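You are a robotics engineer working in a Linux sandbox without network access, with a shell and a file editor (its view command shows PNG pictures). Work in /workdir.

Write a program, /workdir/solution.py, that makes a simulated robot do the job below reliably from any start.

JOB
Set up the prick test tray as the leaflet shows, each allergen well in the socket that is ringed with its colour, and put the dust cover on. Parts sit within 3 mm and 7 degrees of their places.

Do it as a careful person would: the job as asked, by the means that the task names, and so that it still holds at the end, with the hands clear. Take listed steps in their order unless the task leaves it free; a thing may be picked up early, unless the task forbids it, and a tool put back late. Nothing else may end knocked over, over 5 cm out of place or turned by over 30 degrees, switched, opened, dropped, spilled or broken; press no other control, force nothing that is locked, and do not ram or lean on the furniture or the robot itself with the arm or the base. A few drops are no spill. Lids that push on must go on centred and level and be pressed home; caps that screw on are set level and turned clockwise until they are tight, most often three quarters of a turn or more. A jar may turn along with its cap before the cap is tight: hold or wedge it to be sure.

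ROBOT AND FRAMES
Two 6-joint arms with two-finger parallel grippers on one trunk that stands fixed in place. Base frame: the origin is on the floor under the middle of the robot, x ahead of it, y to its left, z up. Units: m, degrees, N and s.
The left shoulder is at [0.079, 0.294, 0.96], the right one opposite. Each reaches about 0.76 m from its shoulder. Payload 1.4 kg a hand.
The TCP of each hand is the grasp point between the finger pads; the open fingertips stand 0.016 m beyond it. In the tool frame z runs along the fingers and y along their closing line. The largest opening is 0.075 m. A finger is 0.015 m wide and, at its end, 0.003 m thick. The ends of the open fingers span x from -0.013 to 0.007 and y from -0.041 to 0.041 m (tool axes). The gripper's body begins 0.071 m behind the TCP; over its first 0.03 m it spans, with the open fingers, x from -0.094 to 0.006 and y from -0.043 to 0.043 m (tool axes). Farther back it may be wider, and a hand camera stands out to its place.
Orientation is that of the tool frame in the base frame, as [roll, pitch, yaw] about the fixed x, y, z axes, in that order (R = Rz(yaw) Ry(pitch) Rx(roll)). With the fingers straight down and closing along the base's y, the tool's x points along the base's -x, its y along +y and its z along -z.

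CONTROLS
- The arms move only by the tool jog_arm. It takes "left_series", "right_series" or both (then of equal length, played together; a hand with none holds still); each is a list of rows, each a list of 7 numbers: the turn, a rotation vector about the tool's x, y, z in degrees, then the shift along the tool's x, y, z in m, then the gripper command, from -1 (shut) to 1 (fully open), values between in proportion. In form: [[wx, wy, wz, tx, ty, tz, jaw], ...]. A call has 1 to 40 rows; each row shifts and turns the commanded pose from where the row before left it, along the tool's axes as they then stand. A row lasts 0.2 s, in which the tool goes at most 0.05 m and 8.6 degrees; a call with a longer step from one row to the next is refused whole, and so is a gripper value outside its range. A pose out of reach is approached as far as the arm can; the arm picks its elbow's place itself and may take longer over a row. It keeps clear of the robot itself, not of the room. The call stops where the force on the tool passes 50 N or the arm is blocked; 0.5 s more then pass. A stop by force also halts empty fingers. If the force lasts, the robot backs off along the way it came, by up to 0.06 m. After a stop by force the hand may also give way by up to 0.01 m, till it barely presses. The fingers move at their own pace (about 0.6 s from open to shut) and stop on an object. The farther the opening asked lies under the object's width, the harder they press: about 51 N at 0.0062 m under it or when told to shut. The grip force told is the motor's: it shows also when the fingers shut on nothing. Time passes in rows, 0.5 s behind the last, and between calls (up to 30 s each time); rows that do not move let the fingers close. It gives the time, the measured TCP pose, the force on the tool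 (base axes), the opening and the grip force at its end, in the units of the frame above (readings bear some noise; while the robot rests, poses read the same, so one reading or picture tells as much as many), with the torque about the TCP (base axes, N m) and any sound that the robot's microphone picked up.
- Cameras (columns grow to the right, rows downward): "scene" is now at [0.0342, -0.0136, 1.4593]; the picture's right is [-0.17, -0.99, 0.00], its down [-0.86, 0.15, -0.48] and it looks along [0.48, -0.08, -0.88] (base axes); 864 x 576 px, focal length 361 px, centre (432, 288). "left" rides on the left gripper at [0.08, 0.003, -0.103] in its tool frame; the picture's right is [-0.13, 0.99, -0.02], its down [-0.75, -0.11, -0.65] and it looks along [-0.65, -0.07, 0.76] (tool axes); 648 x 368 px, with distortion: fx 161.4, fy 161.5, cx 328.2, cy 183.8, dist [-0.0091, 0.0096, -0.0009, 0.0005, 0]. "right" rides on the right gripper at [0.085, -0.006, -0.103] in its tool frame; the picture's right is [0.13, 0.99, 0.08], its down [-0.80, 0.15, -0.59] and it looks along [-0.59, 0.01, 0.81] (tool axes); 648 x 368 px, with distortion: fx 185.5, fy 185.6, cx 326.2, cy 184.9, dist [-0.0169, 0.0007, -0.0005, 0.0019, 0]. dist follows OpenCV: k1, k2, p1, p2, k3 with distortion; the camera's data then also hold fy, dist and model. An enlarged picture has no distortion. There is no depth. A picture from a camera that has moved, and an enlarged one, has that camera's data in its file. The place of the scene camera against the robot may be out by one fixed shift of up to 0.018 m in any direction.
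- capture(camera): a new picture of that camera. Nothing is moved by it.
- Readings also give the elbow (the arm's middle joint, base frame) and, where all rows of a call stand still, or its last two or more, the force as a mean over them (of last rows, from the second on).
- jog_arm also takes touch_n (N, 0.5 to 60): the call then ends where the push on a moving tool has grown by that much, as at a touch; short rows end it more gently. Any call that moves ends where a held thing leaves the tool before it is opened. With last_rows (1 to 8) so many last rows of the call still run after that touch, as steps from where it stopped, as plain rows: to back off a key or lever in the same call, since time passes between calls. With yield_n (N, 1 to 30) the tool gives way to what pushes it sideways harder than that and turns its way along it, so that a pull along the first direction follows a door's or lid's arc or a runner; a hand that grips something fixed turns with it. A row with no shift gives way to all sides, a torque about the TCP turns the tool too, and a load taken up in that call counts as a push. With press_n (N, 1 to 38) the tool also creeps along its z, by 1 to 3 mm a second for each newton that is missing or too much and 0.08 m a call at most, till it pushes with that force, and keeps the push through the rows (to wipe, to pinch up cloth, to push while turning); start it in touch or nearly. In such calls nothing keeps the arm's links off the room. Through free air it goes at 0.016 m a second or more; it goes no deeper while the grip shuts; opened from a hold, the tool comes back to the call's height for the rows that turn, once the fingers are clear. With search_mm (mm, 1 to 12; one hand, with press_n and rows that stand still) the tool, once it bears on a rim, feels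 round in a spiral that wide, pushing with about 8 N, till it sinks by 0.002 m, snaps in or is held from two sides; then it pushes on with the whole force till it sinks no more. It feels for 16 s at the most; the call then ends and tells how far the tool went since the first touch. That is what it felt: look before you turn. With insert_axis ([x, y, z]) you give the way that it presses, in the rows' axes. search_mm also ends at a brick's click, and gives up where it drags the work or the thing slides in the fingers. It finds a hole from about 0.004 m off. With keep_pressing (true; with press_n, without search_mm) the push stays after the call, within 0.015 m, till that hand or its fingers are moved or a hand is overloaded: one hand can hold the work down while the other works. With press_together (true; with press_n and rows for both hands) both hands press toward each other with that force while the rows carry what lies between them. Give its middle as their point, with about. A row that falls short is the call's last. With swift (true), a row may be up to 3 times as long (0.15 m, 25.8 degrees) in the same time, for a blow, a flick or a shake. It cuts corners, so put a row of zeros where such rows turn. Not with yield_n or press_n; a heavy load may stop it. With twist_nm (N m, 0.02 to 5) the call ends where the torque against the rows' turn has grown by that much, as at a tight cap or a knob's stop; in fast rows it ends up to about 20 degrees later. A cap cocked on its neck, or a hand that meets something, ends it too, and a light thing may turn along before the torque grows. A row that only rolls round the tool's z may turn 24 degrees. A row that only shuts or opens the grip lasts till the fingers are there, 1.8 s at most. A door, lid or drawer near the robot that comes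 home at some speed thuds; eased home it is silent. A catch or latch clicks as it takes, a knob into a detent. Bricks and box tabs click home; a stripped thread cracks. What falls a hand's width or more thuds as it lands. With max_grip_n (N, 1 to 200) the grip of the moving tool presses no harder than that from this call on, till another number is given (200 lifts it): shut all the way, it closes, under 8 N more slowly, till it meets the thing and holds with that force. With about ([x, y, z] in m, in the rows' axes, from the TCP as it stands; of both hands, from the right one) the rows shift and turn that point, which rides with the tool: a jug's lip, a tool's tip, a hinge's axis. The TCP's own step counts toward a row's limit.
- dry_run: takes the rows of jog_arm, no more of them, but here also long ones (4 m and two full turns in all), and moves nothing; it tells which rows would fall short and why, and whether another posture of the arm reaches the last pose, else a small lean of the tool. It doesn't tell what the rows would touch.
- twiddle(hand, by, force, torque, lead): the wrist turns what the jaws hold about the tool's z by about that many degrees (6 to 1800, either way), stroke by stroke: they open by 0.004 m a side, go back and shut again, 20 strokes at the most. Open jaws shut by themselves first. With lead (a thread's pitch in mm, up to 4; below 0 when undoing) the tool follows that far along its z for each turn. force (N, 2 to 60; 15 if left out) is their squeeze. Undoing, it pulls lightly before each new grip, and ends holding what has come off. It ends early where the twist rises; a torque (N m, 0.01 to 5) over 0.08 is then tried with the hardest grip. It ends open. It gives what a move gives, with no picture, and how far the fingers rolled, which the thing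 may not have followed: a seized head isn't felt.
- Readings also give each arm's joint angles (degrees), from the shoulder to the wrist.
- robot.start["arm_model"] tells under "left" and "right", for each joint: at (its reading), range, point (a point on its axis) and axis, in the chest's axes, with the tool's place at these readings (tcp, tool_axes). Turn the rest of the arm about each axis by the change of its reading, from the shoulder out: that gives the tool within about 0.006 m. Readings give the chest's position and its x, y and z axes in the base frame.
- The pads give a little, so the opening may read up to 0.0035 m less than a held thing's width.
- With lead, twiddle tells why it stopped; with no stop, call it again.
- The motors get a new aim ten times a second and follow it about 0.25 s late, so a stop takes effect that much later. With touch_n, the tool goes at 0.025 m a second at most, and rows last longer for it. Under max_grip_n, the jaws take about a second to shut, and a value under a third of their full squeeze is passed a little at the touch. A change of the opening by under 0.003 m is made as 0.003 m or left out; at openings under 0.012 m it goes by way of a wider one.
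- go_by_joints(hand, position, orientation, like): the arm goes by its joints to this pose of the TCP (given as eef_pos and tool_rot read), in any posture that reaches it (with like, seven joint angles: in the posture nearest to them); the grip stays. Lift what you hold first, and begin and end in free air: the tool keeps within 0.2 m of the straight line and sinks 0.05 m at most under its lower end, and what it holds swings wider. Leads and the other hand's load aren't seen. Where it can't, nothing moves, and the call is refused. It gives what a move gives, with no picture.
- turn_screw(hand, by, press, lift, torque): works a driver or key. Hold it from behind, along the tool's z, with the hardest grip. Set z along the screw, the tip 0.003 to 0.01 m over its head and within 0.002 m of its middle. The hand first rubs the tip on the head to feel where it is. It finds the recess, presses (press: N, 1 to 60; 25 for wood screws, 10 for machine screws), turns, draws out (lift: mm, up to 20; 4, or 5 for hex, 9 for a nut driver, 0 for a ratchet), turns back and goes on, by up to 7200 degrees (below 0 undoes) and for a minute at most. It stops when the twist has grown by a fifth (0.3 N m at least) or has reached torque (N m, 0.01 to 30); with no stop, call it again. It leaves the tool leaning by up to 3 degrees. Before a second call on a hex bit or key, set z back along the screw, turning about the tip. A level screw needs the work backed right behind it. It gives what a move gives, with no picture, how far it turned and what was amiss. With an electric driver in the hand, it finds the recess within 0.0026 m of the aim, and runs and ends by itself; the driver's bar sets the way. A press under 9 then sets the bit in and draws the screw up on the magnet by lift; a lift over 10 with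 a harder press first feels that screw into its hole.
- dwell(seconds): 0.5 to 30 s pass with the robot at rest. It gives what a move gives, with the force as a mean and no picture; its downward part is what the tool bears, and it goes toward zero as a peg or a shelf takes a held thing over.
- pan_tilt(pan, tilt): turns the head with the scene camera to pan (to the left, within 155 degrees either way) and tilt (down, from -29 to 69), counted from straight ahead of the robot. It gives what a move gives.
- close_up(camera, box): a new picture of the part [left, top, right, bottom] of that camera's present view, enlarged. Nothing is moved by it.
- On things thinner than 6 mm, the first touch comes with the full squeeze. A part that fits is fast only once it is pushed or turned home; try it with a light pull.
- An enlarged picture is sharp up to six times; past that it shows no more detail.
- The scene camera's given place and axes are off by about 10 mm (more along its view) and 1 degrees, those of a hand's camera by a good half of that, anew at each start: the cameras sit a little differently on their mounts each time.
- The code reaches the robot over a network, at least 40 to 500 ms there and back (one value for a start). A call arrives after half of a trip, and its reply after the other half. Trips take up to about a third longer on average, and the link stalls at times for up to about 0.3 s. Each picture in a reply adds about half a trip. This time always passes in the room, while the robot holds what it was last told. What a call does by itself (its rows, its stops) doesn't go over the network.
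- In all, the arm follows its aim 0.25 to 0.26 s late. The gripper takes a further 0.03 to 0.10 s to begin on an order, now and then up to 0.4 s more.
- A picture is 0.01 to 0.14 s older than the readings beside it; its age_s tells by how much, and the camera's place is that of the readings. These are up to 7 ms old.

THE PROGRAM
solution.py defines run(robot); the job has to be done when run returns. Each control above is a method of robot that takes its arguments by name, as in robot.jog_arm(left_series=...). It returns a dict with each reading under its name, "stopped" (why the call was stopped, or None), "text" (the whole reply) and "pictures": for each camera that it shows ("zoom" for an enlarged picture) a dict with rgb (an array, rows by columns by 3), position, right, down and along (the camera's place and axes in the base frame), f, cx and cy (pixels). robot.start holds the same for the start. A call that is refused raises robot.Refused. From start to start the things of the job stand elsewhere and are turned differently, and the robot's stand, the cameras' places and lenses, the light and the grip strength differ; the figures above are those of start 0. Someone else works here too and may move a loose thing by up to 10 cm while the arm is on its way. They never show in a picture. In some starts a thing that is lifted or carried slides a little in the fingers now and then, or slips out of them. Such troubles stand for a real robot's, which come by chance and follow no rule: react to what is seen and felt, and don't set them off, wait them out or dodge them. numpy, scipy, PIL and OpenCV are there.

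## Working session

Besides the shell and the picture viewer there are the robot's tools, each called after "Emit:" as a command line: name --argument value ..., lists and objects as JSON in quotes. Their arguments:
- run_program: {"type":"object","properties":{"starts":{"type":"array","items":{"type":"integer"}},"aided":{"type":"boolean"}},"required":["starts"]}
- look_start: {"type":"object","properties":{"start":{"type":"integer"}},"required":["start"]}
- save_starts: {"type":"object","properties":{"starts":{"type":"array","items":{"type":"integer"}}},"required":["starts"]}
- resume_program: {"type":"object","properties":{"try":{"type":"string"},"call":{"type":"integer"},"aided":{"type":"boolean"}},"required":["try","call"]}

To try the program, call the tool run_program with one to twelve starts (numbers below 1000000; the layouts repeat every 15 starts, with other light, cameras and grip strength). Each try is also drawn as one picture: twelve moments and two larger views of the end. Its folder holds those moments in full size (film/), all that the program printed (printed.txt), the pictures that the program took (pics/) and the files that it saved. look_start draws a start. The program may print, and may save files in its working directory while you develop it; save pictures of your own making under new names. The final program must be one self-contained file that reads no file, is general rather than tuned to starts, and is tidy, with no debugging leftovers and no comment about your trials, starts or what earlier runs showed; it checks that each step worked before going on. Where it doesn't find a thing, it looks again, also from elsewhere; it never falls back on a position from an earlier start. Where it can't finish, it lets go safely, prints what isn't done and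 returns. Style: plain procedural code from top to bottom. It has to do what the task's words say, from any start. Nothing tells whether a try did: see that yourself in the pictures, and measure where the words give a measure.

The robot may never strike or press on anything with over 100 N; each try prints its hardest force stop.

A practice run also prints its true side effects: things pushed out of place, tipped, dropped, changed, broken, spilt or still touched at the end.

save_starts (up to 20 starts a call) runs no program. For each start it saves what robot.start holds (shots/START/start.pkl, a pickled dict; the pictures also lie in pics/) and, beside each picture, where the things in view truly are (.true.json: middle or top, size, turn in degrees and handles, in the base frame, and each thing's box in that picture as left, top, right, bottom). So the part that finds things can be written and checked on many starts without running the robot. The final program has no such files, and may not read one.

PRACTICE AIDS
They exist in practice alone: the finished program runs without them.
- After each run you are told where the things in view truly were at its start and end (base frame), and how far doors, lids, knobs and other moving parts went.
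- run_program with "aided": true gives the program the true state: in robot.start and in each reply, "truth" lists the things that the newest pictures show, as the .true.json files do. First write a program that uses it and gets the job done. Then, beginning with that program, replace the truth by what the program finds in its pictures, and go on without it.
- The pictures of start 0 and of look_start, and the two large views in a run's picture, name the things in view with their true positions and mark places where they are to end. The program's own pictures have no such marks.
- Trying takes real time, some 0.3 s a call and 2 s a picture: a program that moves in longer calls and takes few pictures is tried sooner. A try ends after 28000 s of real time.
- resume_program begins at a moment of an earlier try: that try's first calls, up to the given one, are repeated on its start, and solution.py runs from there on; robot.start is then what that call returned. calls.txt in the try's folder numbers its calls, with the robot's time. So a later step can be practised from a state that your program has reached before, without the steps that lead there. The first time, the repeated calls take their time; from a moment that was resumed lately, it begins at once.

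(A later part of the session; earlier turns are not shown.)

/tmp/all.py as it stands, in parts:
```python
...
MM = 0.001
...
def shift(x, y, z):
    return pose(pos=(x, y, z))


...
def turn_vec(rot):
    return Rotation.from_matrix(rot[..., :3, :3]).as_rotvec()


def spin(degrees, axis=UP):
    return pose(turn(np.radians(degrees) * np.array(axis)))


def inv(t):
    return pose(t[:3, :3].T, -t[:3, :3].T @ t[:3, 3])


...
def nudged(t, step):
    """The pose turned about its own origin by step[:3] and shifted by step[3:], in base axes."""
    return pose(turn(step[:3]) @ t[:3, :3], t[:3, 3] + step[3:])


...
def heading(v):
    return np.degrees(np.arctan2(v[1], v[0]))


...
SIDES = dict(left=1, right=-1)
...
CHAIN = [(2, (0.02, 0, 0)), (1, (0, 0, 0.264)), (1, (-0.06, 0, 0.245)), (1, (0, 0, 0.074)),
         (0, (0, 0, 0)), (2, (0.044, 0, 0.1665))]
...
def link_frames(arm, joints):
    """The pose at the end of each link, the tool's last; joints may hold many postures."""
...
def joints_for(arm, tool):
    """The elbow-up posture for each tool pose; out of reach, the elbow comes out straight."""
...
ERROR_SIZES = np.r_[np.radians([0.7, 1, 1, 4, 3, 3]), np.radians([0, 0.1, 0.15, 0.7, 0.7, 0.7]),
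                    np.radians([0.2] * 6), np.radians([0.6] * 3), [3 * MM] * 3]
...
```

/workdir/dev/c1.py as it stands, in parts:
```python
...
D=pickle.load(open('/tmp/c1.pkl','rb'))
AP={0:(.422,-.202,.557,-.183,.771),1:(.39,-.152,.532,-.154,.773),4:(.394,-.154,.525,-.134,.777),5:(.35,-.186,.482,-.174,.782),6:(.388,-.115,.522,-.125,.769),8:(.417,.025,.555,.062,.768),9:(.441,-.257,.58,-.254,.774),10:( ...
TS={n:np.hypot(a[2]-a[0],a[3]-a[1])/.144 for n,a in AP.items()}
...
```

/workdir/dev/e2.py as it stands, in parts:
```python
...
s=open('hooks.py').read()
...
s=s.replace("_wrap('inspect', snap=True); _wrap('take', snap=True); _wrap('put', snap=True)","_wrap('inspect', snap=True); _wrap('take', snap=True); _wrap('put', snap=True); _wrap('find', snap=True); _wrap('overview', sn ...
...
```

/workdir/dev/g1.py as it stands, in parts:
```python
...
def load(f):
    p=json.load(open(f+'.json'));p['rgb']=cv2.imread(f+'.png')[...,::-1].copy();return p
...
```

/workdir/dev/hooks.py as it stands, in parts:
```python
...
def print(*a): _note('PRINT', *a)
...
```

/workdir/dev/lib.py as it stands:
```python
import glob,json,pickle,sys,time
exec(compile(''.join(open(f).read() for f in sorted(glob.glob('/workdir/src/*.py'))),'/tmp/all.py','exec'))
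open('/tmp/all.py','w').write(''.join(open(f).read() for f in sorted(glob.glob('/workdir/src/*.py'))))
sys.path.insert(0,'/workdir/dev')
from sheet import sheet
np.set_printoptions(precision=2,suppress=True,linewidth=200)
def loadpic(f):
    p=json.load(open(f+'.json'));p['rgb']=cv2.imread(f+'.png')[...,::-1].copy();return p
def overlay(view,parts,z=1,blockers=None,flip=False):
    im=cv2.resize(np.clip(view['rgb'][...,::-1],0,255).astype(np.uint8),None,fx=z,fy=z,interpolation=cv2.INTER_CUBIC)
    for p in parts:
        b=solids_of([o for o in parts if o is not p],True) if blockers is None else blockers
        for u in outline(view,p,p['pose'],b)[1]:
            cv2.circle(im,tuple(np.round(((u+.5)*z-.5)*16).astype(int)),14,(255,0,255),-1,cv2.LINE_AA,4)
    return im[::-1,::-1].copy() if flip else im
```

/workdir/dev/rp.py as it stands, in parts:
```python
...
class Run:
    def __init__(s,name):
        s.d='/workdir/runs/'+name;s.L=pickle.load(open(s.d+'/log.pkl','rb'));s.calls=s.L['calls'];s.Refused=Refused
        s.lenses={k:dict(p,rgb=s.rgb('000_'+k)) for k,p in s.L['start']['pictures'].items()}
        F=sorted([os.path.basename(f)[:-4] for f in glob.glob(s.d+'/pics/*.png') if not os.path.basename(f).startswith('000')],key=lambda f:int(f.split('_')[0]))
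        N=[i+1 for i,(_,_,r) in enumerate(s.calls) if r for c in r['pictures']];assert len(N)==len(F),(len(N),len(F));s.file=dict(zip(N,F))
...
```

```bash
cd /workdir/dev; cat > c4.py <<'E'
from c1 import *
np.set_printoptions(precision=1)
n=0
c=D[n]['cell'];print(c['tray']['pose'][:3,3]*1000,heading(c['tray']['pose'][:,0]),c['scale'],TS[0])
yaw=np.degrees(np.arctan2(AP[0][3]-AP[0][1],AP[0][2]-AP[0][0]));print(yaw)
T0=shift(.535,.030,.767)@spin(yaw)@shift(*-np.array([20,72,3])*TS[0]*MM);print(T0[:3,3]*1000)
for side,fs in (('left',(7.4,.9,-10.5)),('right',(0,-3.8,-1.9))):
    S=D[n]['s'][side];arm=c['arms'][side];q,l,p,X=(np.array([s[k] for s in S]) for k in('joints','loads','play','seen'));X[:,:3,3]*=TS[n]*MM
    eye=shift(*-np.array(fs)*MM)@arm['mount']
    tool=T0@np.linalg.inv(X)@inv(eye)
    qt=joints_for(arm,tool);rd=link_frames(arm,q)[-1]
    o=np.argsort(q[:,1:4].sum(1))
    print(side);print(np.c_[np.degrees(q),np.degrees(q[:,1:4].sum(1)),np.degrees(qt-q),np.degrees((qt-q)[:,1:4].sum(1)),(tool-rd)[:,:3,3]*1000][o][::1 if side=='left' else 2])
E
python3 c4.py
```

```text
[513.4 -24.2 774.8] 9.91208390487066 0.9529377762452759 0.9467394501232924
8.011231612856026
[525.8 -40.1 764.2]
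left
[[ -28.    17.6   99.5   31.8   10.2   20.7  149.     1.5    5.7   -6.9    8.4    0.1    1.3    7.2    3.2   12.1  -13.4]
 [ -48.8   31.1   77.3   41.6   -7.2  -18.5  150.1    2.4    4.9   -6.6    8.3   -0.1    2.1    6.7   10.4   21.1  -13.6]
 [ -48.    18.2   94.2   40.4  -19.9  -33.4  152.7    2.8    4.3   -4.4    6.     0.2    2.6    5.9   10.1   20.8  -12.8]
 [ -16.3   26.5   85.2   41.7    4.4   10.2  153.4    0.6    6.2   -8.2    8.9   -0.2    0.3    6.9   -0.9    6.5  -12.1]
 [ -31.7   25.5   82.2   46.5   -5.8  -17.7  154.3    1.5    5.7   -7.2    8.1   -0.2    1.3    6.6    3.    13.6  -11.6]
 [ -57.3   41.3   62.7   50.5  -33.2  -58.2  154.4    2.5    4.5   -5.8    6.7   -0.2    3.     5.4   14.2   22.6  -14.7]
 [ -42.4   51.7   43.1   64.5  -16.6  -52.1  159.3    1.2    5.3   -8.3   10.1   -0.5    0.8    7.1   -5.4   22.   -12.3]
 [ -31.8   39.4   57.6   63.9   -6.1  -28.6  160.9    1.3    5.6   -8.2    9.6   -0.3    0.8    6.9   -4.3   16.9   -8.9]
 [ -48.    15.2  101.8   44.7    4.1   18.3  161.7    2.9    4.9   -5.2    7.5   -0.2    2.6    7.2    9.3   20.3   -7.9]
 [ -17.9   38.1   65.8   58.9   22.    64.   162.8    0.9    6.3   -9.4   10.8   -0.5    0.4    7.7   -7.    11.5  -10.6]
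 [ -40.    30.6   79.8   57.3  -15.6  -70.8  167.7    1.8    5.3   -7.2    8.1   -0.8    1.7    6.2    5.5   17.4   -7.8]
 [ -37.4   12.7  101.5   54.3   -8.1  -60.3  168.5    2.1    5.    -5.1    6.4   -0.8    2.     6.2    5.1   15.7   -6.9]
 [ -35.4   32.    76.8   61.6    5.4   67.2  170.3    2.     6.6   -9.6   10.4   -0.4    1.6    7.4    4.7   16.9   -4.9]
 [ -13.1   39.3   69.4   62.     0.6    1.   170.7    0.4    5.6   -8.4    9.7   -0.2    0.2    6.9   -8.4    5.6   -2.9]
 [ -22.7   23.4   86.9   62.6    8.5   91.5  172.8    1.4    6.6   -8.5    9.3   -0.3    0.9    7.4    0.8   11.1   -7.2]
 [ -37.4    8.7  114.    50.8   -4.8   82.4  173.5    2.8    5.5   -5.7    6.9   -0.4    2.3    6.8    6.8   15.8   -4.9]
 [ -56.1   32.9   77.2   63.5    0.4   19.8  173.6    3.1    5.1   -6.7    8.6   -0.7    2.7    7.    14.7   22.7   -2.6]
 [ -49.2   25.    85.1   64.    -7.1 -101.3  174.2    2.7    4.8   -5.8    7.6   -1.4    2.3    6.6   11.2   21.9   -8.3]
 [ -32.5    5.1  116.5   53.1    8.3  -79.7  174.7    2.2    5.2   -5.     6.5   -1.2    1.9    6.7    5.2   14.1   -5.5]
 [ -22.    27.5   89.    61.7    9.3  -55.5  178.1    0.9    5.8   -8.1    8.5   -1.     0.7    6.2    3.7    8.6   -1.5]]
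right
[[  30.3   15.9  109.5   20.2   20.    29.3  145.6   -0.7    0.2   -0.2    0.8   -1.3   -4.     0.7   -1.3   -5.    -1.9]
 [  13.8    4.1  109.6   43.2    2.9    8.2  157.    -0.2    0.4   -0.7    1.1   -0.9   -3.6    0.9   -1.5   -1.8    0.2]
 [  54.    48.9   50.7   59.8   12.7   34.1  159.4   -0.6    0.7   -0.6    1.    -1.    -4.     1.1    1.3   -6.4   -4.2]
 [  51.3   34.7   69.9   57.    34.1   61.6  161.5   -0.1    0.1    0.4   -0.    -0.9   -4.     0.5   -2.8   -3.4   -3.9]
 [  10.1   29.2   76.4   59.8  -28.5  -60.5  165.4   -0.1    1.    -1.8    2.1   -0.3   -3.8    1.3    1.6   -0.7    0.6]
 [   5.3   47.2   52.6   69.2   -4.   -26.4  169.    -0.2    1.8   -3.6    3.    -0.8   -3.5    1.2    1.2   -1.2    1.6]
 [  42.8    6.9  109.1   55.9   -6.3  -37.4  171.8    0.     0.8   -0.8    1.3   -0.    -3.5    1.3    1.2   -1.5   -0.3]
 [  10.4  -10.   124.7   61.8   10.9 -101.   176.5    0.3    0.3   -0.5    1.    -0.2   -2.8    0.8    0.6    2.4    0.5]
 [  27.1    1.9  123.8   53.2    6.2  -94.1  179.    -0.1    0.5   -0.7    1.2   -0.1   -3.     1.     0.8    0.5    0.6]
 [  20.6   20.5   95.9   64.1   -5.3  -99.7  180.5   -0.2    0.6   -1.1    1.3   -0.    -3.1    0.8    1.9    0.2    1.1]]
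```

```bash
cd /workdir/dev; cat > c4.py <<'E'
from c1 import *
np.set_printoptions(precision=1)
n=0
c=D[n]['cell']
yaw=np.degrees(np.arctan2(AP[0][3]-AP[0][1],AP[0][2]-AP[0][0]))
T0=shift(.535,.030,.767)@spin(yaw)@shift(*-np.array([20,72,3])*TS[0]*MM)
for side,fs in (('left',(7.4,.9,-10.5)),):
    S=D[n]['s'][side];arm=c['arms'][side];q,l,p,X=(np.array([s[k] for s in S]) for k in('joints','loads','play','seen'));X[:,:3,3]*=TS[n]*MM
    eye=shift(*-np.array(fs)*MM)@arm['mount']
    tool=T0@np.linalg.inv(X)@inv(eye);rd=link_frames(arm,q)[-1]
    o=np.argsort(q[:,2])
    w=np.degrees(turn_vec(tool@np.linalg.inv(rd)));d=(tool-rd)[:,:3,3]*1000
    Rz=np.array([spin(np.degrees(a))[:3,:3] for a in q[:,0]])
    qt=joints_for(arm,shift(-.030,.003,0)@tool)
    print(np.c_[np.degrees(q),l[:,1:5],np.einsum('nij,ni->nj',Rz,w),np.einsum('nij,ni->nj',Rz,d-(30,-3,0)),np.degrees(qt-q)][o])
E
python3 c4.py; python3 -c "
import pickle;s=pickle.load(open('/workdir/shots/0/start.pkl','rb'));print(s['arm_model']['left'])"
```

```text
[[ -42.4   51.7   43.1   64.5  -16.6  -52.1   10.8    5.     0.5    0.1    0.6    7.3    0.6  -43.    -5.4  -12.3   -0.9   -4.7   10.     2.4   -0.9   -1.3]
 [ -31.8   39.4   57.6   63.9   -6.1  -28.6    9.6    4.9    0.4    0.     0.5    7.     0.6  -39.6   -1.1   -8.9   -0.3   -3.     6.2    4.    -0.7   -0.8]
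 [ -57.3   41.3   62.7   50.5  -33.2  -58.2   10.     5.1    0.6    0.2    1.     7.     0.3  -30.1    0.6  -14.7   -0.3   -0.5    2.6    5.    -1.1   -0.2]
 [ -17.9   38.1   65.8   58.9   22.    64.     9.5    4.9    0.4   -0.1    0.5    7.5    0.6  -39.6    2.5  -10.6    0.1   -2.2    4.8    4.8   -0.6   -0.4]
 [ -13.1   39.3   69.4   62.     0.6    1.     9.4    4.7    0.2   -0.     0.2    6.9    0.3  -39.3   -0.3   -2.9   -0.1   -2.4    5.1    4.2   -0.2   -0.3]
 [ -35.4   32.    76.8   61.6    5.4   67.2    8.7    4.7    0.2    0.     0.5    7.2    0.5  -32.2    1.6   -4.9    0.    -0.2    1.2    6.2   -0.5   -0.4]
 [ -56.1   32.9   77.2   63.5    0.4   19.8    8.6    4.6    0.1    0.     0.7    7.     0.4  -29.9    1.7   -2.6    0.     0.2    1.2    5.7   -0.7   -0.4]
 [ -48.8   31.1   77.3   41.6   -7.2  -18.5    9.     5.2    0.7    0.     0.8    6.9    0.6  -31.1    1.1  -13.6   -0.2   -0.5    2.     5.5   -1.1   -0.3]
 [ -40.    30.6   79.8   57.3  -15.6  -70.8    8.6    4.8    0.3    0.1    1.     6.7    0.4  -31.9   -0.2   -7.8   -0.4   -0.5    2.     5.4   -1.1   -0.7]
 [ -31.7   25.5   82.2   46.5   -5.8  -17.7    8.3    5.1    0.6    0.     0.6    6.7    0.4  -31.7   -0.   -11.6   -0.3   -0.7    2.3    5.2   -0.7   -0.4]
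 [ -49.2   25.    85.1   64.    -7.1 -101.3    7.8    4.7    0.2   -0.     1.3    6.9    0.4  -31.1    2.    -8.3   -0.3   -0.2    1.6    5.6   -1.3   -0.7]
 [ -16.3   26.5   85.2   41.7    4.4   10.2    8.4    5.1    0.6   -0.     0.3    6.9    0.5  -32.3    0.4  -12.1   -0.1   -0.7    2.3    5.3   -0.5   -0.4]
 [ -22.7   23.4   86.9   62.6    8.5   91.5    7.6    4.7    0.2   -0.     0.3    7.3    0.5  -32.4    1.8   -7.2    0.1   -0.1    1.4    6.    -0.3   -0.4]
 [ -22.    27.5   89.    61.7    9.3  -55.5    7.9    4.4    0.    -0.1    1.     6.1    0.2  -28.7    0.9   -1.5   -0.3   -0.7    1.9    4.9   -1.    -0.5]
 [ -48.    18.2   94.2   40.4  -19.9  -33.4    7.4    5.1    0.6    0.1    0.7    6.8    0.4  -31.     1.2  -12.8   -0.2   -0.4    1.9    5.4   -0.9   -0.3]
 [ -28.    17.6   99.5   31.8   10.2   20.7    7.3    5.1    0.7   -0.     0.4    7.     0.4  -30.8    0.7  -13.4   -0.1   -0.3    1.4    5.9   -0.6   -0.3]
 [ -37.4   12.7  101.5   54.3   -8.1  -60.3    6.3    4.7    0.3    0.     0.9    6.6    0.3  -31.2   -0.3   -6.9   -0.5   -0.4    1.7    5.4   -1.    -0.7]
 [ -48.    15.2  101.8   44.7    4.1   18.3    6.8    4.8    0.4   -0.     0.7    7.     0.4  -31.1    0.2   -7.9   -0.3    0.     1.2    5.7   -0.8   -0.5]
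 [ -37.4    8.7  114.    50.8   -4.8   82.4    5.6    4.4    0.2    0.1    0.4    7.     0.5  -29.8    0.8   -4.9   -0.     0.2    0.8    6.    -0.4   -0.5]
 [ -32.5    5.1  116.5   53.1    8.3  -79.7    5.1    4.4    0.1   -0.1    1.1    6.5    0.3  -30.1    1.1   -5.5   -0.4   -0.6    1.6    5.4   -1.1   -0.7]]
{'at': [15.99, 13.17, 0.01, 93.84, 72.75, 90.37, 16.21], 'range': [[-148.0, 173.0], [-88.0, 118.0], [0.0, 0.0], [2.0, 175.0], [-88.0, 88.0], [2.0, 178.0], [-118.0, 118.0]], 'point': [[0.06, 0.3, -0.0409], [0.0792, 0.2945, 0.0], [0.0792, 0.2945, 0.0], [0.137, 0.2779, 0.2571], [0.3791, 0.2085, 0.2427], [0.4174, 0.1976, 0.1689], [0.3796, 0.2086, 0.1334]], 'axis': [[0.0, 0.0, -1.0], [0.2754, 0.9613, 0.0], [0.0, 0.0, 0.0], [0.2754, 0.9613, 0.0], [0.2754, 0.9613, 0.0], [0.9613, -0.2754, 0.0042], [-0.0058, -0.005, 1.0]], 'slides': [False, False, False, False, False, False, False], 'tcp': [0.3364, 0.2091, 0.0022], 'tool_axes': [[-1.0, -0.0038, -0.0058], [-0.0039, 1.0, 0.005], [0.0058, 0.005, -1.0]]}
```

```bash
cd /workdir/dev; cat >> c4.py <<'E'
    e=np.median((qt-q)[q[:,2]>1.3],axis=0);e[1:4]=[0,0,e[1:4].sum()]
    m=link_frames(arm,q+e)[-1];sh=(tool-m)[:,:3,3]*1000
    o=np.argsort(rd[:,0,3]);w=link_frames(arm,q)[3][:,:3,3]
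    print(np.c_[rd[:,:3,3]*1000,sh,np.linalg.norm(w-arm['base'],axis=1)*1000,np.linalg.norm(rd[:,:3,3]-arm['base'],axis=1)*1000,X[:,:3,3]*1000][o].round().astype(int))
E
python3 c4.py | tail -20
```

```text
[[ 275   84  914   28   -1   -5  311  308 -257   -4  291]
 [ 294  -24  910   30   -1   -6  439  403  214  -52  271]
 [ 310   26  915   28   -1   -5  380  374  172  -40  321]
 [ 315  -29  928   29    0   -6  413  417 -163  -45  304]
 [ 332   74  928   27   -2   -5  368  355 -178  -31  323]
 [ 349  152  904   28   -2   -5  325  329  265  -34  265]
 [ 372    4  944   28    0   -6  413  430  -45  -99  320]
 [ 380  103  906   29   -2   -4  404  380 -190  -33  270]
 [ 389  -65  936   28    1   -5  467  493   70 -111  276]
 [ 395 -110  936   28    1   -8  496  530   34 -142  263]
 [ 403   19  915   27   -1   -5  439  445 -121  -83  250]
 [ 429   68  919   28    0   -4  443  438  129  -58  286]
 [ 436   84  926   27   -1   -4  405  435   -7  -78  323]
 [ 443  161  931   27   -1   -5  409  409  179  -40  331]
 [ 447   66  946   26   -1   -5  445  452  -92  -95  294]
 [ 466  -51  926   15    3   -7  520  538  -20 -108  241]
 [ 467   44  953   20    2   -6  490  481  -92 -104  282]
 [ 482  201  898   19   -1   -5  464  438 -207    7  303]
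 [ 497  167  927   26   -2   -6  442  458 -163  -60  310]
 [ 517  125  929   20    2   -6  477  490   12  -69  343]]
```

```bash
cd /workdir/dev; cat > c5.py <<'E'
from c1 import *
np.set_printoptions(precision=1)
def jac(arm,q):
    F=link_frames(arm,q);tcp=F[-1][...,:3,3];cols=[];at=np.broadcast_to(arm['base'],tcp.shape)
    for k,f in enumerate(F):
        ax=f[...,:3,CHAIN[k][0]];cols.append(np.concatenate([np.cross(ax,tcp-at),ax],-1));at=f[...,:3,3]
    return np.stack(cols,-1)
def fit(n,side,mode,cap=.15,lam=0,wr=1):
    c=D[n]['cell'];S=D[n]['s'][side];arm=c['arms'][side];q,l,p,X=(np.array([s[k] for s in S]) for k in('joints','loads','play','seen'));X[:,:3,3]*=TS[n]*MM
    sig=np.r_[ERROR_SIZES,[.02]*3];W=np.r_[1,1,1,wr,wr,wr][:,None]
    def f(x,raw=False):
        e=x[4:]*sig;b=q+e[:6]+e[6:12]*l+e[12:18]*p
        if mode=='none': T=link_frames(arm,b)[-1]
        else:
            if mode[0]=='l':
                J=jac(arm,q)*W;Jt=J.transpose(0,2,1);dq=(Jt@np.linalg.solve(J@Jt+lam**2*np.eye(6),np.tile(np.r_[e[24:],0,0,0][:,None],(len(q),1,1))))[...,0]
            elif mode[0]=='i': dq=joints_for(arm,shift(*e[24:])@link_frames(arm,b)[-1])-b
            size=np.abs(dq).max(1) if mode[1]=='m' else np.linalg.norm(dq,axis=1)
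            dq=np.clip(dq,-cap,cap) if mode[1]=='c' else dq*np.minimum(1,cap/(size+1e-12))[:,None]
            T=link_frames(arm,b+dq)[-1]
        m=inv(c['tray']['pose']@shift(*x[:3]*.02)@spin(x[3]))@T@nudged(arm['mount'],e[18:24])@X
        if raw: return np.c_[m[:,:3,3]*1000,np.degrees(turn_vec(m))*10]
        return np.r_[m[:,:3,3].ravel()/.0007,np.degrees(turn_vec(m)).ravel()/.15,x]
    x=np.zeros(31);mm=mode;mode='none';x=least_squares(f,x,max_nfev=5).x;mode=mm
    e=x[4:]*sig;ref=np.radians([0,15,95,70,0,0]);e[3]=e[1:4].sum();e[:3]=0
    x[28:]=-(link_frames(arm,ref+e[:6])[-1]-link_frames(arm,ref)[-1])[:3,3]/.02;x[4:10]=e[:6]/sig[:6]
    r=least_squares(f,x,max_nfev=12);e=r.x[4:]*sig
    return r.cost,f(r.x,1).std(0),np.degrees(e[:6]),e[24:]*1000,np.degrees(e[7:12])
if __name__=='__main__':
  for mode,caps in (('none',[0]),('lm',[.1,.125,.15,.175,9]),('ln',[.125,.15,.175,.2]),('im',[.1,.125,.15,.175]),('in',[.15,.175,.2]),('lc',[.15,.2])):
    for cap in caps: print(mode,cap,*fit(0,'left',mode,cap))
  for lam in (.01,.02,.03,.05): print('dls',lam,*fit(0,'left','lm',9,lam))
E
timeout 550 python3 c5.py
```

```text
none 0 226.34675003144972 [2.5 1.2 0.8 1.5 1.5 1.2] [ 0.8 -2.3 -2.9 12.7 -0.8 -0.2] [0. 0. 0.] [ 0.2 -0.4  0.4 -0.1 -0. ]
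lm 0.1 90.91689047965185 [1.  0.7 0.8 1.6 1.7 1.2] [ 0.7 -1.8 -0.4  8.7 -1.  -0.2] [19.1 -3.6 -2. ] [ 0.1 -0.1  0.4 -0.3  0. ]
lm 0.125 80.06890572719375 [0.8 0.6 0.7 1.7 1.8 1.2] [ 0.7 -1.8 -0.1  8.1 -1.  -0.2] [22.  -4.8 -0.7] [ 0.1 -0.1  0.3 -0.3  0. ]
lm 0.15 73.93912974421723 [0.7 0.6 0.6 1.7 1.9 1.2] [ 0.7 -1.7  0.3  7.4 -1.  -0.2] [25.1 -6.2  0.9] [ 0.1  0.   0.3 -0.3  0. ]
lm 0.175 72.32934036956078 [0.6 0.5 0.6 1.7 2.  1.2] [ 0.7 -1.7  0.5  7.  -1.  -0.1] [27.9 -7.2  2.3] [ 0.1  0.1  0.2 -0.3  0. ]
lm 9 162.82679607374578 [1.6 1.1 1.  2.  2.2 1.6] [ 0.5 -1.5 -1.   9.1 -1.3 -0.2] [36.9  5.8 24.3] [ 0.1 -0.   0.3  0.   0. ]
ln 0.125 218.47893732643567 [2.4 1.2 0.9 1.4 1.6 1.2] [ 0.9 -1.6 -3.3 12.7 -0.6 -0.1] [-10.3  -6.7  18.9] [ 0.1 -0.4  0.4  0.  -0. ]
ln 0.15 84.7630300807688 [1.  0.7 0.7 1.7 1.8 1.2] [ 0.7 -1.8 -0.2  8.3 -1.  -0.2] [21.1 -4.6 -0.5] [ 0.1 -0.1  0.3 -0.3  0. ]
ln 0.175 77.65146344292052 [0.8 0.6 0.7 1.7 1.9 1.2] [ 0.7 -1.7  0.1  7.7 -1.  -0.2] [23.7 -5.7  0.6] [ 0.1 -0.   0.3 -0.3  0. ]
ln 0.2 74.14357106193513 [0.7 0.6 0.6 1.7 2.  1.2] [ 0.7 -1.7  0.4  7.2 -1.  -0.2] [26.3 -6.7  1.6] [ 0.1  0.   0.3 -0.3  0. ]
im 0.1 74.04365949301078 [0.9 0.7 0.8 1.3 1.5 1.1] [ 0.7 -1.7 -0.7  8.8 -0.8 -0.1] [17.7 -3.1 -1.2] [ 0.1 -0.1  0.4  0.   0. ]
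im 0.125 64.37781890302477 [0.7 0.6 0.7 1.3 1.5 1.1] [ 0.7 -1.6 -0.5  8.3 -0.8 -0.1] [20.2 -4.   0.8] [ 0.1 -0.   0.3  0.1  0. ]
im 0.15 59.35775653762506 [0.7 0.5 0.6 1.3 1.5 1.1] [ 0.7 -1.6 -0.3  7.9 -0.8 -0.1] [22.9 -5.2  1.7] [0.1 0.  0.2 0.1 0. ]
im 0.175 58.26041832056502 [0.7 0.5 0.6 1.3 1.6 1.1] [ 0.7 -1.6  0.   7.3 -0.8 -0.1] [25.7 -6.3  2.6] [0.1 0.1 0.2 0.2 0. ]
in 0.15 67.95833294008385 [0.8 0.6 0.7 1.3 1.5 1.1] [ 0.7 -1.8 -0.7  8.6 -0.8 -0.1] [19.2 -3.8  0.8] [ 0.1 -0.   0.3  0.2  0. ]
in 0.175 61.765283937137646 [0.7 0.6 0.6 1.3 1.5 1.1] [ 0.7 -1.6 -0.4  8.1 -0.8 -0.1] [21.8 -4.8  1.5] [ 0.1 -0.   0.3  0.1  0. ]
in 0.2 59.00406614236263 [0.7 0.5 0.6 1.3 1.6 1.1] [ 0.7 -1.6 -0.1  7.5 -0.8 -0.1] [24.3 -5.7  2.2] [0.1 0.  0.2 0.1 0. ]
lc 0.15 162.361846020141 [1.6 1.  1.2 2.4 1.3 1.4] [ 0.5 -1.9 -1.   9.9 -1.3 -0.5] [ 37.4   1.4 -29.2] [ 0.1 -0.2  0.3 -0.6  0. ]
lc 0.2 202.20875285406862 [1.9 1.1 1.4 2.  1.8 1.5] [ 0.6 -1.2 -2.5 10.6 -1.2 -0.2] [21.1 11.7 19.4] [ 0.  -0.   0.4  0.2 -0. ]
dls 0.01 164.34873405171945 [1.6 1.1 0.9 2.  2.2 1.6] [ 0.5 -1.5 -0.9  9.  -1.2 -0.2] [36.5  4.9 23.9] [ 0.1 -0.   0.3  0.   0. ]
dls 0.02 168.64596939081355 [1.7 1.2 0.9 2.  2.2 1.5] [ 0.6 -1.4 -0.8  8.9 -1.2 -0.2] [35.2  2.8 22.5] [ 0.1 -0.1  0.3 -0.   0. ]
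dls 0.03 174.61638158282673 [1.7 1.2 0.9 2.  2.2 1.5] [ 0.6 -1.3 -0.8  8.9 -1.1 -0.2] [32.9  0.6 20.2] [ 0.1 -0.1  0.3 -0.1  0. ]
dls 0.05 185.11454746296215 [1.9 1.3 0.9 2.  2.1 1.4] [ 0.7 -1.3 -0.8  9.2 -1.  -0.2] [26.3 -2.9 12.7] [ 0.1 -0.1  0.3 -0.1  0. ]
```

```bash
cd /workdir
cd dev; cat > c6.py <<'E'
from c5 import *
tot=0
for n in N:
  for s in SIDES:
    R=[fit(n,s,m,c) for m,c in (('none',0),('im',.1),('im',.15),('im',.2),('im',9))];C=np.array([r[0] for r in R]);tot=tot+C
    print(n,s[0],C.round().astype(int),*R[2][1:4],np.degrees(min(x['joints'][2] for x in D[n]['s'][s])).round())
print(tot)
E
timeout 550 python3 c6.py
```

```text
0 l [226  74  59  60 185] [0.7 0.5 0.6 1.3 1.5 1.1] [ 0.7 -1.6 -0.3  7.9 -0.8 -0.1] [22.9 -5.2  1.7] 43.0
0 r [77 77 77 77 77] [0.6 0.5 1.2 1.8 0.7 1.2] [ 0.6 -1.   0.5  0.5 -0.5 -3.1] [-2.2  5.1  4.3] 51.0
1 l [32 32 32 32 32] [0.3 0.4 0.5 1.2 0.8 0.8] [ 0.2 -1.5 -0.4  0.4 -1.9 -2.3] [ 2.9  0.5 -4.2] 48.0
1 r [29 29 29 29 29] [0.4 0.5 0.4 0.9 0.7 0.6] [ 0.7 -1.  -0.6 -2.7  1.4 -4.1] [-2.4  5.9 -2. ] 50.0
4 l [102 100 102 102 102] [0.6 1.  1.1 1.9 1.2 1.5] [-0.3 -1.4 -0.1 -1.   0.5  1.7] [-0.6 -3.6 -3.9] 35.0
4 r [109 108 108 108 108] [0.4 0.7 1.3 2.5 1.3 1. ] [-0.3 -2.   0.6  0.9  0.8 -4. ] [ 3.3 -0.4 -4.8] 44.0
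5 l [67 67 67 67 67] [0.5 0.7 0.8 1.3 1.  1. ] [-0.5 -1.5  0.2 -1.  -0.9 -0.5] [-0.9 -5.6 -3.9] 43.0
5 r [75 75 75 75 75] [0.6 0.6 0.8 1.6 1.3 0.8] [-0.1 -1.7 -0.1  2.7  3.8 -2. ] [ 2.5  1.8 -6.5] 39.0
6 l [76 76 76 76 76] [0.5 0.5 1.1 1.9 1.1 1. ] [ 0.3 -1.1  0.5  0.8  0.5 -1.1] [0.8 2.5 1.4] 43.0
6 r [67 67 67 67 67] [0.8 0.7 0.8 1.7 1.  1. ] [ 0.2 -0.7 -0.4 -0.7  0.8  2.3] [-2.   1.1  1.4] 43.0
8 l [34 34 34 34 34] [0.5 0.5 0.4 1.3 0.8 0.8] [-0.2 -0.5  0.2 -1.9 -0.7  3. ] [ 0.1 -1.9 -0.4] 54.0
8 r [51 51 51 51 51] [0.6 0.7 0.6 0.9 0.8 1.7] [-0.1 -1.3 -0.6 -0.1  0.9 -1.7] [ 1.6  1.3 -3.7] 38.0
9 l [33 33 33 33 33] [0.6 0.7 0.5 0.9 0.5 0.8] [-0.4 -0.5 -0.3  1.1 -1.4 -3.3] [-2.7 -2.2  1.5] 44.0
9 r [41 31 32 32 33] [0.5 0.4 0.6 1.  0.7 0.9] [-0.2 -1.  -0.2  3.6 -0.4 -1.4] [7.9 2.6 2. ] 31.0
10 l [102 102 102 102 102] [0.6 0.7 1.2 2.  1.  1.1] [ 0.1 -0.5  0.8 -2.3  0.7  0.8] [0.  0.6 2.3] 50.0
10 r [89 89 89 89 89] [0.8 0.6 1.  2.4 0.8 0.8] [-0.  -0.3 -0.4 -0.3  0.4  0.5] [-0.5 -0.2 -0.2] 52.0
11 l [56 56 56 56 56] [0.6 0.5 0.9 1.3 0.8 1.5] [ 0.5 -0.8  0.2  2.5 -1.1 -2.3] [ 3.9  3.2 -1.4] 42.0
11 r [53 53 53 53 53] [0.8 0.7 0.5 1.5 0.8 1. ] [ 0.6 -0.5 -0.4 -1.9  1.  -0.5] [-2.7  4.5  1.2] 52.0
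13 l [54 54 54 54 54] [0.7 0.5 0.8 1.5 0.9 0.7] [-0.3 -0.5 -0.2 -1.9 -1.  -0.3] [-2.  -1.8 -0.7] 38.0
13 r [45 45 45 45 45] [0.4 0.5 0.6 1.5 0.7 0.8] [-0.3 -0.7  0.4 -0.4 -0.2 -0.1] [ 1.2 -1.4 -0.2] 62.0
[1418.5 1253.1 1240.8 1241.4 1368.2]
```

```bash
cd /workdir; grep -E "^ 8[2-4][0-9]" runs/018_start0/log.txt | cut -c1-150 | tail -14; cat src/70_plan.py; grep -n "reading_for\|camera_at" src/*.py | cut -c1-140
```

```text
 833   approach x4 [ 2.7 -2.6 -2.5 -0.6 -0.7  0.2] F [-1.4  1.   4. ]
 834   hold well=0.89 tray=0.18 dhold [-0.   0.   0.   0.1 -0.  -0. ] drift [0. 0. 0. 0. 0. 0.] miss [ 2.3 -3.5 16.8 -0.7 -0.7  0.2]
 838   approach x4 [ 0.  -0.  -1.4 -0.   0.2  0. ] F [ 0.5 -0.9  2.8]
 839   hold well=0.88 tray=0.16 dhold [-0. -0. -0.  0. -0. -0.] drift [0. 0. 0. 0. 0. 0.] miss [-0.8 -0.7 17.9 -0.   0.2  0. ]
 840   lower [ 4.3 -3.4  9.5 -1.1 -1.1  0.1] F [ 0.3 -0.3  4.8]
 842   lift [-8.4  5.8 -3.   1.5  2.6  0.7] gap 17.30
 842   FEEL [-13.    2.4  -7.3  -1.4  -3.6   0.3] [-0.5  0.6  3.5] t 18.90 
 843   hold well=0.84 tray=0.16 dhold [ 0.1  0.  -0.2 -0.   0.   0. ] drift [0. 0. 0. 0. 0. 0.] miss [-7.9 -2.5 10.2 -2.5 -4.7  0.4]
 844   lift [-17.4  13.    7.    3.8   5.6  -0.2] gap 17.30
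 846 STOP stopped in row 3 (left hand): the force on the tool passed its limit at 50 N (the readings are from after the stop); the commanded pose is n
 846 PRINT green well: the hand was stopped: stopped in row 3 (left hand): the force on the tool passed its limit at 50 N (the readings are from after
 847   lift [-3.7  3.5 34.7  0.6  0.8  0. ] gap 17.30
 847 == green left held>-11/32 w19 c0.0  0.07 t=2481
 849   approach x1 [ 2.5 -1.4 14.6 -0.5 -1.2  0.5] F [ 0.2  0.2 -0.7]


# ---------------------------------------------------------------- choosing arm, grasp and way

SOCKET_DEPTH = 16
PAD, PAD_END, PAD_TIP = np.array([(0.5, 0, 7), (1.5, 0, 11.5), (0, 0, 14.5)]) * MM
# What it costs to come no nearer to anything than each of the MARGINS; the first entry is for a collision.
TIP_COSTS = np.array([np.inf, 7, 3, 1.5, 0.7, 0.2, 0, 0, 0])
HAND_COSTS = np.array([np.inf, np.inf, 14, 8, 4, 2, 0.7, 0.2, 0])
STOPOVER_COST = 5
HANDY_SPOTS = [(0.3, 0.2), (0.42, 0.18), (0.3, 0), (0.3, -0.2)]
# How much wider than a part the fingers open: to take it, to take it where room is short, and to let it go.
TAKE_OPENING, TIGHT_OPENING = 14 * MM, 5 * MM
PUT_OPENING = dict(well=8 * MM, plate=8 * MM, applicator=16 * MM, cover=20 * MM)


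def grasps_of(part):
    """The ways to hold a part: the tool's pose in the part's frame, the width gripped, and a cost."""
    leans, steep = range(-30, 51, 10), [-120, -110, -100, -90, -80, -70, -60, -52, 60, 70, 80, 90, 100, 110, 120]
    ways = dict(
        well=[((0, 0, 14.5), spin(0), leans, PAD, 20, 0), ((0, 0, 10), spin(0), steep, PAD_END, 20, 1),
              ((0, 0, -14.5), END_OVER_END, leans, PAD_END, 20, 1)]
        + [((0, 0, z), spin(0), [-120, -90, -60, 60, 90, 120], PAD_END, 20, 2) for z in (4, -2, -8)]
        + [((0, 0, 0), spin(side, (1, 0, 0)), [0], PAD_END, 38, 2) for side in (90, -90)],
        plate=[((0, y, 15), spin(yaw), leans, PAD, 6, 0) for y in (96, -96) for yaw in (0, 180)],
        applicator=[((0, 0, 22), spin(yaw), leans, PAD, 24, 0) for yaw in (90, -90)]
        + [((0, 0, 23.5), spin(yaw), leans, PAD, 6, 4) for yaw in (0, 180)]
        + [((0, 0, z), spin(yaw), steep, PAD_TIP, width, 5) for yaw in (90, -90) for z, width in ((20, 24), (3, 54))],
        cover=[((0, 0, 81), spin(yaw), leans, PAD, 44, 0) for yaw in (0, 180)]
        + [((0, 0, 81), spin(yaw), leans, PAD, 12, 4) for yaw in (90, -90)])[part["kind"]]
    return [dict(tool=shift(*np.multiply(middle, part["mm"])) @ facing @ tool_pose(0, lean) @ shift(*-pad),
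                 width=width * part["mm"], cost=cost + min(abs(lean - 10), 40) ** 2 / 1200)
            for middle, facing, angles, pad, width, cost in ways for lean in angles]


def holder(cell):
    return next((arm for arm in cell["arms"].values() if arm["held"]), None)


def present_grasp(arm):
    return dict(tool=inv(arm["hold"]), width=arm["width"], cost=0)


def alike(part, place):
    """All the poses in which the part looks as it does at this one."""
    if part["kind"] != "well":
        return [place, place @ spin(180)]
    axis = place[:3, 2]
    level = unit(np.cross(UP, axis) if abs(axis[2]) < 0.7 else np.cross(axis, (1, 0, 0)))
    return [pose(np.c_[np.cross(level, axis), level, axis], place[:3, 3]) @ spin(a) for a in range(0, 360, 12)]


def seats_of(cell, part):
    """The free places where the leaflet wants such a part."""
    spots = dict(well=[(x, y, 19 - SOCKET_DEPTH) for (x, y), ring in zip(SOCKETS, cell["tray"]["colour"])
                       if ring == part["colour"]],
                 plate=[(0, 0, 13.3)], applicator=[(0, y, 38 - SOCKET_DEPTH) for _, y in SOCKETS[:5]],
                 cover=[(0, 0, -8.8)])[part["kind"]]
    seats = [cell["tray"]["pose"] @ shift(*np.multiply(spot, part["mm"])) for spot in spots]
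    taken = [p["pose"] for p in cell["parts"] if p["seated"] and p["kind"] == part["kind"]]
    return [seat for seat in seats if all(np.linalg.norm((seat - t)[:3, 3]) > 0.01 for t in taken)]


def tool_costs(cell, arm, tools, gap, heights):
    """How awkward each tool pose is for the joints and for the room round the hand; infinite if impossible."""
    costs = np.full(len(tools), np.inf)
    reads = reading_for(arm, tools, 1)
    margin = np.minimum(*(joint_margin(joints_for(arm, shift(0, 0, z) @ reads)) for z in (0, 0.045)))
    reachable, pts = np.flatnonzero((margin > 3) & (tools[:, 2, 2] < -0.45)), hand_points(arm, gap)
    for first in range(0, len(reachable), 100):
        able = reachable[first:first + 100]
        tips, rest = (swept(tools[able], pts[(pts[:, 2] > -5 * MM) == which]) for which in (True, False))
        beyond = (apply(inv(cell["mat"]["pose"]), rest[:, ::7]) / cell["mat"]["mm"])[..., 1]
        off_mat = np.maximum(np.abs(beyond).max(1) - BLOCKS["mat"][0][3] - 20, 0)
        costs[able] = (TIP_COSTS[clearance(heights, tips)] + HAND_COSTS[clearance(heights, rest)]
                       + (np.maximum(28 - margin[able], 0) / 10) ** 2 + (off_mat / 45) ** 2)
    return costs


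def cheapest(cell, grasps, places, opening, heights, extra=0):
    """For each arm and grasp, the lowest cost over the part's poses, and which pose has it."""
    costs = np.zeros((len(cell["arms"]), len(grasps), len(places)))
    for (k, arm), width in itertools.product(enumerate(cell["arms"].values()), {g["width"] for g in grasps}):
        chosen = [i for i, g in enumerate(grasps) if g["width"] == width]
        tools = np.concatenate([np.array(places) @ grasps[i]["tool"] for i in chosen])
        costs[k, chosen] = tool_costs(cell, arm, tools, width + opening, heights).reshape(len(chosen), -1) + extra
    return costs.min(2), np.array(places)[costs.argmin(2)]


def on_mat(cell, part, place):
    """The pose raised or lowered till the part just touches the mat."""
    return shift(0, 0, cell["mat"]["pose"][2, 3] - corners_of(part, place)[:, 2].min()) @ place


def free_places(cell, part, turns, heights):
    """For each turn, a few handy places on the mat where the part can be put down clear of everything."""
    mm, mat, places = part["mm"], cell["mat"]["pose"], []
    grid = np.array([shift(*apply(mat, (x * mm, y * mm, 0))[:2], 0)
                     for x in range(-135, 136, 15) for y in range(-270, 271, 15)])
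    for t in turns:
        spots = grid @ on_mat(cell, part, pose(t[:3, :3]))
        pts = swept(spots, surface_points(part))
        within = (np.abs(apply(inv(mat), pts))[..., :2] < np.multiply(BLOCKS["mat"][0][2:4], mm)).all((1, 2))
        pts[..., 2] = mat[2, 3] + MARGINS[-1] + MM
        spots = spots[within & (clearance(heights, pts) == len(MARGINS))]
        if len(spots):
            nearest = {np.argmin(np.linalg.norm(spots[:, :2, 3] - wish, axis=1)) for wish in HANDY_SPOTS}
            places += [spots[k] for k in nearest]
    return places


def stopovers(cell, part, heights):
    """Free places where the part can be put down to be taken anew."""
    turns = [spin(yaw) @ RESTS[part["kind"]][-1][0] for yaw in range(0, 360, 45)]
    return free_places(cell, part, turns + [np.eye(4)] * (part["kind"] == "well"), heights)


def settling(cell, part, place):
    """Poses from which the part, let go, comes to rest at this one on the mat, with a cost for each."""
    if part["kind"] != "well":
        return alike(part, place), 0
    tips, foot, poses = np.array([0, 7, -7, 13, -13]), shift(0, 0, -19 * part["mm"]), alike(part, place)
    tipped = [foot @ spin(tip, (0, 1, 0)) @ inv(foot) for tip in tips * (2 if tilt_of(place) > 45 else 1)]
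    return [on_mat(cell, part, t @ tip) for tip in tipped for t in poses], np.repeat(tips ** 2 / 45, len(poses))


def plan_move(cell, part, opening=TAKE_OPENING):
    """The first move on the cheapest way to a seat, which may lead over stopovers; None if there is no way."""
    heights, grasps = height_map(cell, known_parts(cell, part)), grasps_of(part)
    arms, release = list(cell["arms"].values()), PUT_OPENING[part["kind"]]
    grasps += [present_grasp(arm) for arm in arms if arm["held"]]
    grip_costs = np.array([g["cost"] for g in grasps])
    if holder(cell):
        take, sources = np.full((len(arms), len(grasps)), np.inf), np.full((len(arms), len(grasps)), None)
        take[[bool(arm["held"]) for arm in arms], -1] = 0
    else:
        take, sources = cheapest(cell, grasps, alike(part, part["pose"]), opening, heights)
    rests = seats = seats_of(cell, part)
    puts = [cheapest(cell, grasps, alike(part, seat), release, heights) for seat in seats]
    onward = 1.5 * np.arange(len(seats))
    if (take + grip_costs + puts[0][0]).min() > take.min() + puts[0][0].min() + STOPOVER_COST:
        stops = stopovers(cell, part, heights)
        puts += [cheapest(cell, grasps, poses, release, heights, extra)
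                 for poses, extra in (settling(cell, part, stop) for stop in stops)]
        takes = [cheapest(cell, grasps, alike(part, stop), TAKE_OPENING, heights)[0] for stop in stops]
        rests, onward = seats + stops, np.r_[onward, np.full(len(stops), np.inf)]
        for _ in range(3):
            best = np.min([put + rest for (put, _), rest in zip(puts, onward)], axis=0) + grip_costs
            onward[len(seats):] = [(again + best).min() + STOPOVER_COST for again in takes]
    total = np.array([take + grip_costs + put + rest for (put, _), rest in zip(puts, onward)])
    stop, side, grasp = np.unravel_index(np.argmin(total), total.shape)
    if np.isinf(total.min()):
        return None
    return dict(arm=arms[side], grasp=grasps[grasp], source=sources[side, grasp], opening=opening,
                target=puts[stop][1][side, grasp], rest=rests[stop], final=stop < len(seats))


def plan_set_down(cell, arm):
    """The move that puts the held part on the mat as nearly upright as the grasp allows; None if there is no room."""
    part, heights = arm["held"], height_map(cell, known_parts(cell))
    turns = [tool_pose(yaw, lean) @ arm["hold"] for yaw in range(-90, 91, 45) for lean in range(-20, 51, 10)]
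    places = np.reshape(free_places(cell, part, turns, heights), (-1, 4, 4))
    costs = tool_costs(cell, arm, shift(0, 0, 3 * MM) @ places @ inv(arm["hold"]),
                       arm["width"] + PUT_OPENING[part["kind"]], heights) + [tilt_of(t) / 4 for t in places]
    if not np.isfinite(costs).any():
        return None
    return dict(arm=arm, grasp=present_grasp(arm), target=places[costs.argmin()], rest=places[costs.argmin()],
                final=False)
src/44_motion.py:40:def camera_at(arm, joints, loads, play, errors):
src/44_motion.py:49:    return camera_at(arm, joints, gravity_loads(arm, joints), arm["play"], arm["errors"]) @ inv(arm["eye"])
src/44_motion.py:52:def reading_for(arm, tool, rounds=3):
src/44_motion.py:106:    end = joints_for(arm, reading_for(arm, goal))
src/60_calibrate.py:78:            miss = inv(shift(*x[:3]) @ spin(x[3])) @ camera_at(arm, joints, loads, play, errors) @ seen
src/70_plan.py:67:    reads = reading_for(arm, tools, 1)
src/80_handle.py:17:    return joints_for(arm, reading_for(arm, np.array([shift(0, 0, z) @ tool for z in levels]))) + arm["lag"]
```

```bash
cd /workdir/dev; python3 - <<'E'
from rp import *
import collections,re
C=collections.Counter()
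for r in sorted(glob.glob('../runs/018_*')):
    L=pickle.load(open(r+'/log.pkl','rb'))
    for i,(n,k,rep) in enumerate(L['calls']):
        if 'press_n' in k and rep:
            C[(r[-3:],re.sub(r'[-\d.]+','#',str(rep['stopped'])),re.sub(r'[-\d.]+','#',rep['text'].split('\n')[0])[:300] if not rep['stopped'] else '')]+=1
for k,v in C.items(): print(v,k)
E
cd ..; grep -h -B1 -A1 FEEL runs/018_start{3,4,5,7,11,13,14}/log.txt | grep -v "^--" | cut -c1-170 | head -40
```

```text
35 ('rt0', 'None', 'clock: #')
4 ('rt0', 'stopped in row # (right hand): it sank and bears again, or is held from two sides; the commanded pose is now the measured one', '')
1 ('t13', 'stopped in row # (right hand): it sank and bears again, or is held from two sides; the commanded pose is now the measured one', '')
1 ('t14', 'None', 'clock: #')
3 ('t14', 'stopped in row # (left hand): it sank and bears again, or is held from two sides; the commanded pose is now the measured one', '')
2 ('t14', 'stopped in row # (right hand): it sank and bears again, or is held from two sides; the commanded pose is now the measured one', '')
4 ('rt3', 'stopped in row # (left hand): it sank and bears again, or is held from two sides; the commanded pose is now the measured one', '')
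3 ('rt4', 'None', 'clock: #')
2 ('rt4', 'stopped in row # (left hand): it sank and bears again, or is held from two sides; the commanded pose is now the measured one', '')
1 ('rt4', 'stopped in row # (right hand): it sank and bears again, or is held from two sides; the commanded pose is now the measured one', '')
2 ('rt5', 'stopped in row # (right hand): it sank and bears again, or is held from two sides; the commanded pose is now the measured one', '')
1 ('rt5', 'None', 'clock: #')
1 ('rt7', 'stopped in row # (left hand): it sank and bears again, or is held from two sides; the commanded pose is now the measured one', '')
  71   lower [ 0.2 -1.4  7.3 -0.3 -0.2 -0.1] F [-1.   0.4  1.7]
  72   FEEL [ -1.   -0.6 -12.6  -0.5   0.6  -0. ] [ 0.9 -0.8 -0.5] t 3.10 
  73   hold well=0.72 tray=0.79 dhold [ 0.2  0.  -0.2  0.  -0.1  0. ] drift [-0.1 -1.5 -0.1 -0.  -0.  -0.1] miss [-0.5 -1.   2.  -0.7  0.4 -0. ]
  91   lower [ 0.7 -0.1  7.3 -0.1  0.3 -0.1] F [-0.6  1.1  3.1]
  92   FEEL [-0.8 -0.3 -3.8 -0.5  0.3  0.4] [0.5 0.2 0.3] t 3.30 
  93   hold well=0.83 tray=0.79 dhold [-0.  -0.  -0.1  0.1 -0.  -0.1] drift [ 0.4 -0.8  0.5 -0.1  0.   0.2] miss [-0.3 -0.2  1.  -0.5  0.7  0.4]
 134   lower [ 0.7 -1.2  7.2 -0.7 -0.3 -0.1] F [0.3 1.3 3.4]
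 135   FEEL [ -1.4  -0.5 -11.8   1.5   1.5   1.8] [0.1 1.2 0.4] t 16.10 
 136   hold well=0.81 tray=0.80 dhold [-0.  -0.  -0.1 -0.  -0.2  0. ] drift [-0.2 -2.7  0.9 -0.1  0.1 -0. ] miss [-0.1  0.4  1.9  0.6  1.2  1.9]
 228   lower [-0.1 -0.   7.  -0.2  0.1 -0.1] F [-1.6 -0.4  2.9]
 229   FEEL [ -1.5  -0.5 -12.7  -0.3  -0.3  -0.4] [ 0.5 -1.1  0.8] t 4.90 
 230   hold well=0.86 tray=0.80 dhold [-0.2  0.  -0.2 -0.1 -0.1  0. ] drift [ 0.2 -1.9  0.5 -0.1 -0.1  0.1] miss [-1.1  0.   1.5 -0.3 -0.2 -0.5]
 114   lift [-6.  -5.8 -4.5 -2.3  1.9  0.6] gap 16.80
 114   FEEL [ -5.8 -10.6  -7.6   5.4  -4.6   1.9] [ 0.8  2.8 -0.1] t 19.20 
 115   hold well=0.81 tray=0.79 dhold [-0.1 -0.1  0.   0.1 -0.1 -0. ] drift [-2.6 -4.  -2.8 -0.1  0.2 -0.3] miss [-1.2 -2.7 10.4  6.  -5.5  2.2]
 173   lift [ 0.4 -0.2  0.6  0.3 -0.4  0.3] gap 17.30
 173   FEEL [ -2.2  -4.6 -13.9  -0.7  -0.3   0.7] [0.8 0.5 3.4] t 20.60 
 174   hold well=0.72 tray=0.67 dhold [ 0.   0.1 -0.  -0.   0.8  0. ] drift [-4.2 -3.6 -0.8 -0.1  0.1 -0.1] miss [ 0.4 -2.3 -0.3 -0.4 -0.5  0.8]
 231   lower [ 0.5  1.   6.8 -0.4  0.1 -0.2] F [-2.2  0.8  4.5]
 232   FEEL [ -1.6  -0.5 -12.7  -0.2   0.3   0.2] [ 0.5 -0.6  0.5] t 4.10 
 233   hold well=0.73 tray=0.79 dhold [-0.1  0.  -0.1 -0.1  0.1  0. ] drift [-2.6 -1.7 -0.2 -0.1  0.1  0.1] miss [-0.6  1.   0.6 -0.4  0.4  0.1]
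 251   lift [ 0.7 -0.   1.9 -0.1  0.2  0.5] gap 17.00
 251   FEEL [-0.3 -3.4 -9.7  0.3 -0.1 -0.6] [-3.2  2.8 -0.5] t 19.90 
 252   hold well=0.85 tray=0.82 dhold [ 0.   0.  -0.2  0.  -0.4 -0. ] drift [-2.3 -3.6 -0.8  0.1 -0.  -0. ] miss [-0.6 -0.5  2.2  0.3 -0.6 -0.8]
 270   lower [-0.1  0.1  7.1 -0.1 -0.2 -0.1] F [ 0.9 -0.8  5.9]
 271   FEEL [ -0.5  -1.1 -12.8  -0.   -0.1  -0.3] [ 0.5 -0.4 -1. ] t 4.10 
 272   hold well=0.81 tray=0.85 dhold [ 0.  -0.1 -0.1  0.  -0.1 -0. ] drift [-0.6  0.2  1.6  0.3  0.1 -0.2] miss [-0.7 -1.1  0.6 -0.1 -0.3 -0.3]
 295   lower [-0.  -0.3  6.9  0.1  0.  -0.2] F [-1.2  1.8  4.8]
 296   FEEL [ -1.8  -0.4 -12.9  -0.4  -0.3  -0.3] [ 1.1  0.  -0.5] t 4.60 
 297   hold well=0.75 tray=0.76 dhold [-0.1  0.  -0.2 -0.1 -0.   0. ] drift [-3.5 -2.4  0.5 -0.1  0.   0. ] miss [-0.5  0.5  0.8 -0.3 -0.4 -0.2]
 168   lower [ 0.6  0.6  6.4  0.1 -0.1 -0.5] F [-0.8 -0.1  4. ]
 169   FEEL [ -1.   -0.5 -12.8  -0.1   0.2  -0.1] [ 0.3 -0.6  0.8] t 3.40 
 170   hold well=0.77 tray=0.87 dhold [ 0.   0.  -0.2 -0.  -0.2  0. ] drift [-3.   1.8  1.8  0.3  0.2  0.2] miss [-0.5  0.3 -0.1  0.3  0.  -0.7]
 231   lift [-2.   0.6  2.3  0.1  0.6  1.1] gap 17.50
 231   FEEL [ -2.3  -0.2 -12.6   0.1  -1.   -0. ] [-3.1 -1.5 -0.4] t 19.70 
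 232   hold well=0.79 tray=0.87 dhold [-0.  -0.1 -0.6 -0.1 -1.1  0. ] drift [-3.1  0.7  0.1  0.1  0.1  0. ] miss [-0.3  0.5  0.4  1.  -1.8 -0.1]
 296   lower [ 1.1  0.1  6.8  0.1 -0.4 -0.3] F [-0.4 -0.7  5.9]
 297   FEEL [ -2.   -1.4 -13.6   0.9  -0.3   0.3] [0.6 0.9 0.3] t 10.30 
 298   hold well=0.80 tray=0.83 dhold [-0.3  0.1 -0.4 -0.1  0.5  0. ] drift [-2.2  1.1  1.1  0.2 -0.   0. ] miss [-0.7 -0.7  0.7  0.7 -0.4  0. ]
 261   lower [ 0.7  0.6  6.8 -0.   0.1  0.1] F [-1.3  0.1  1.7]
```

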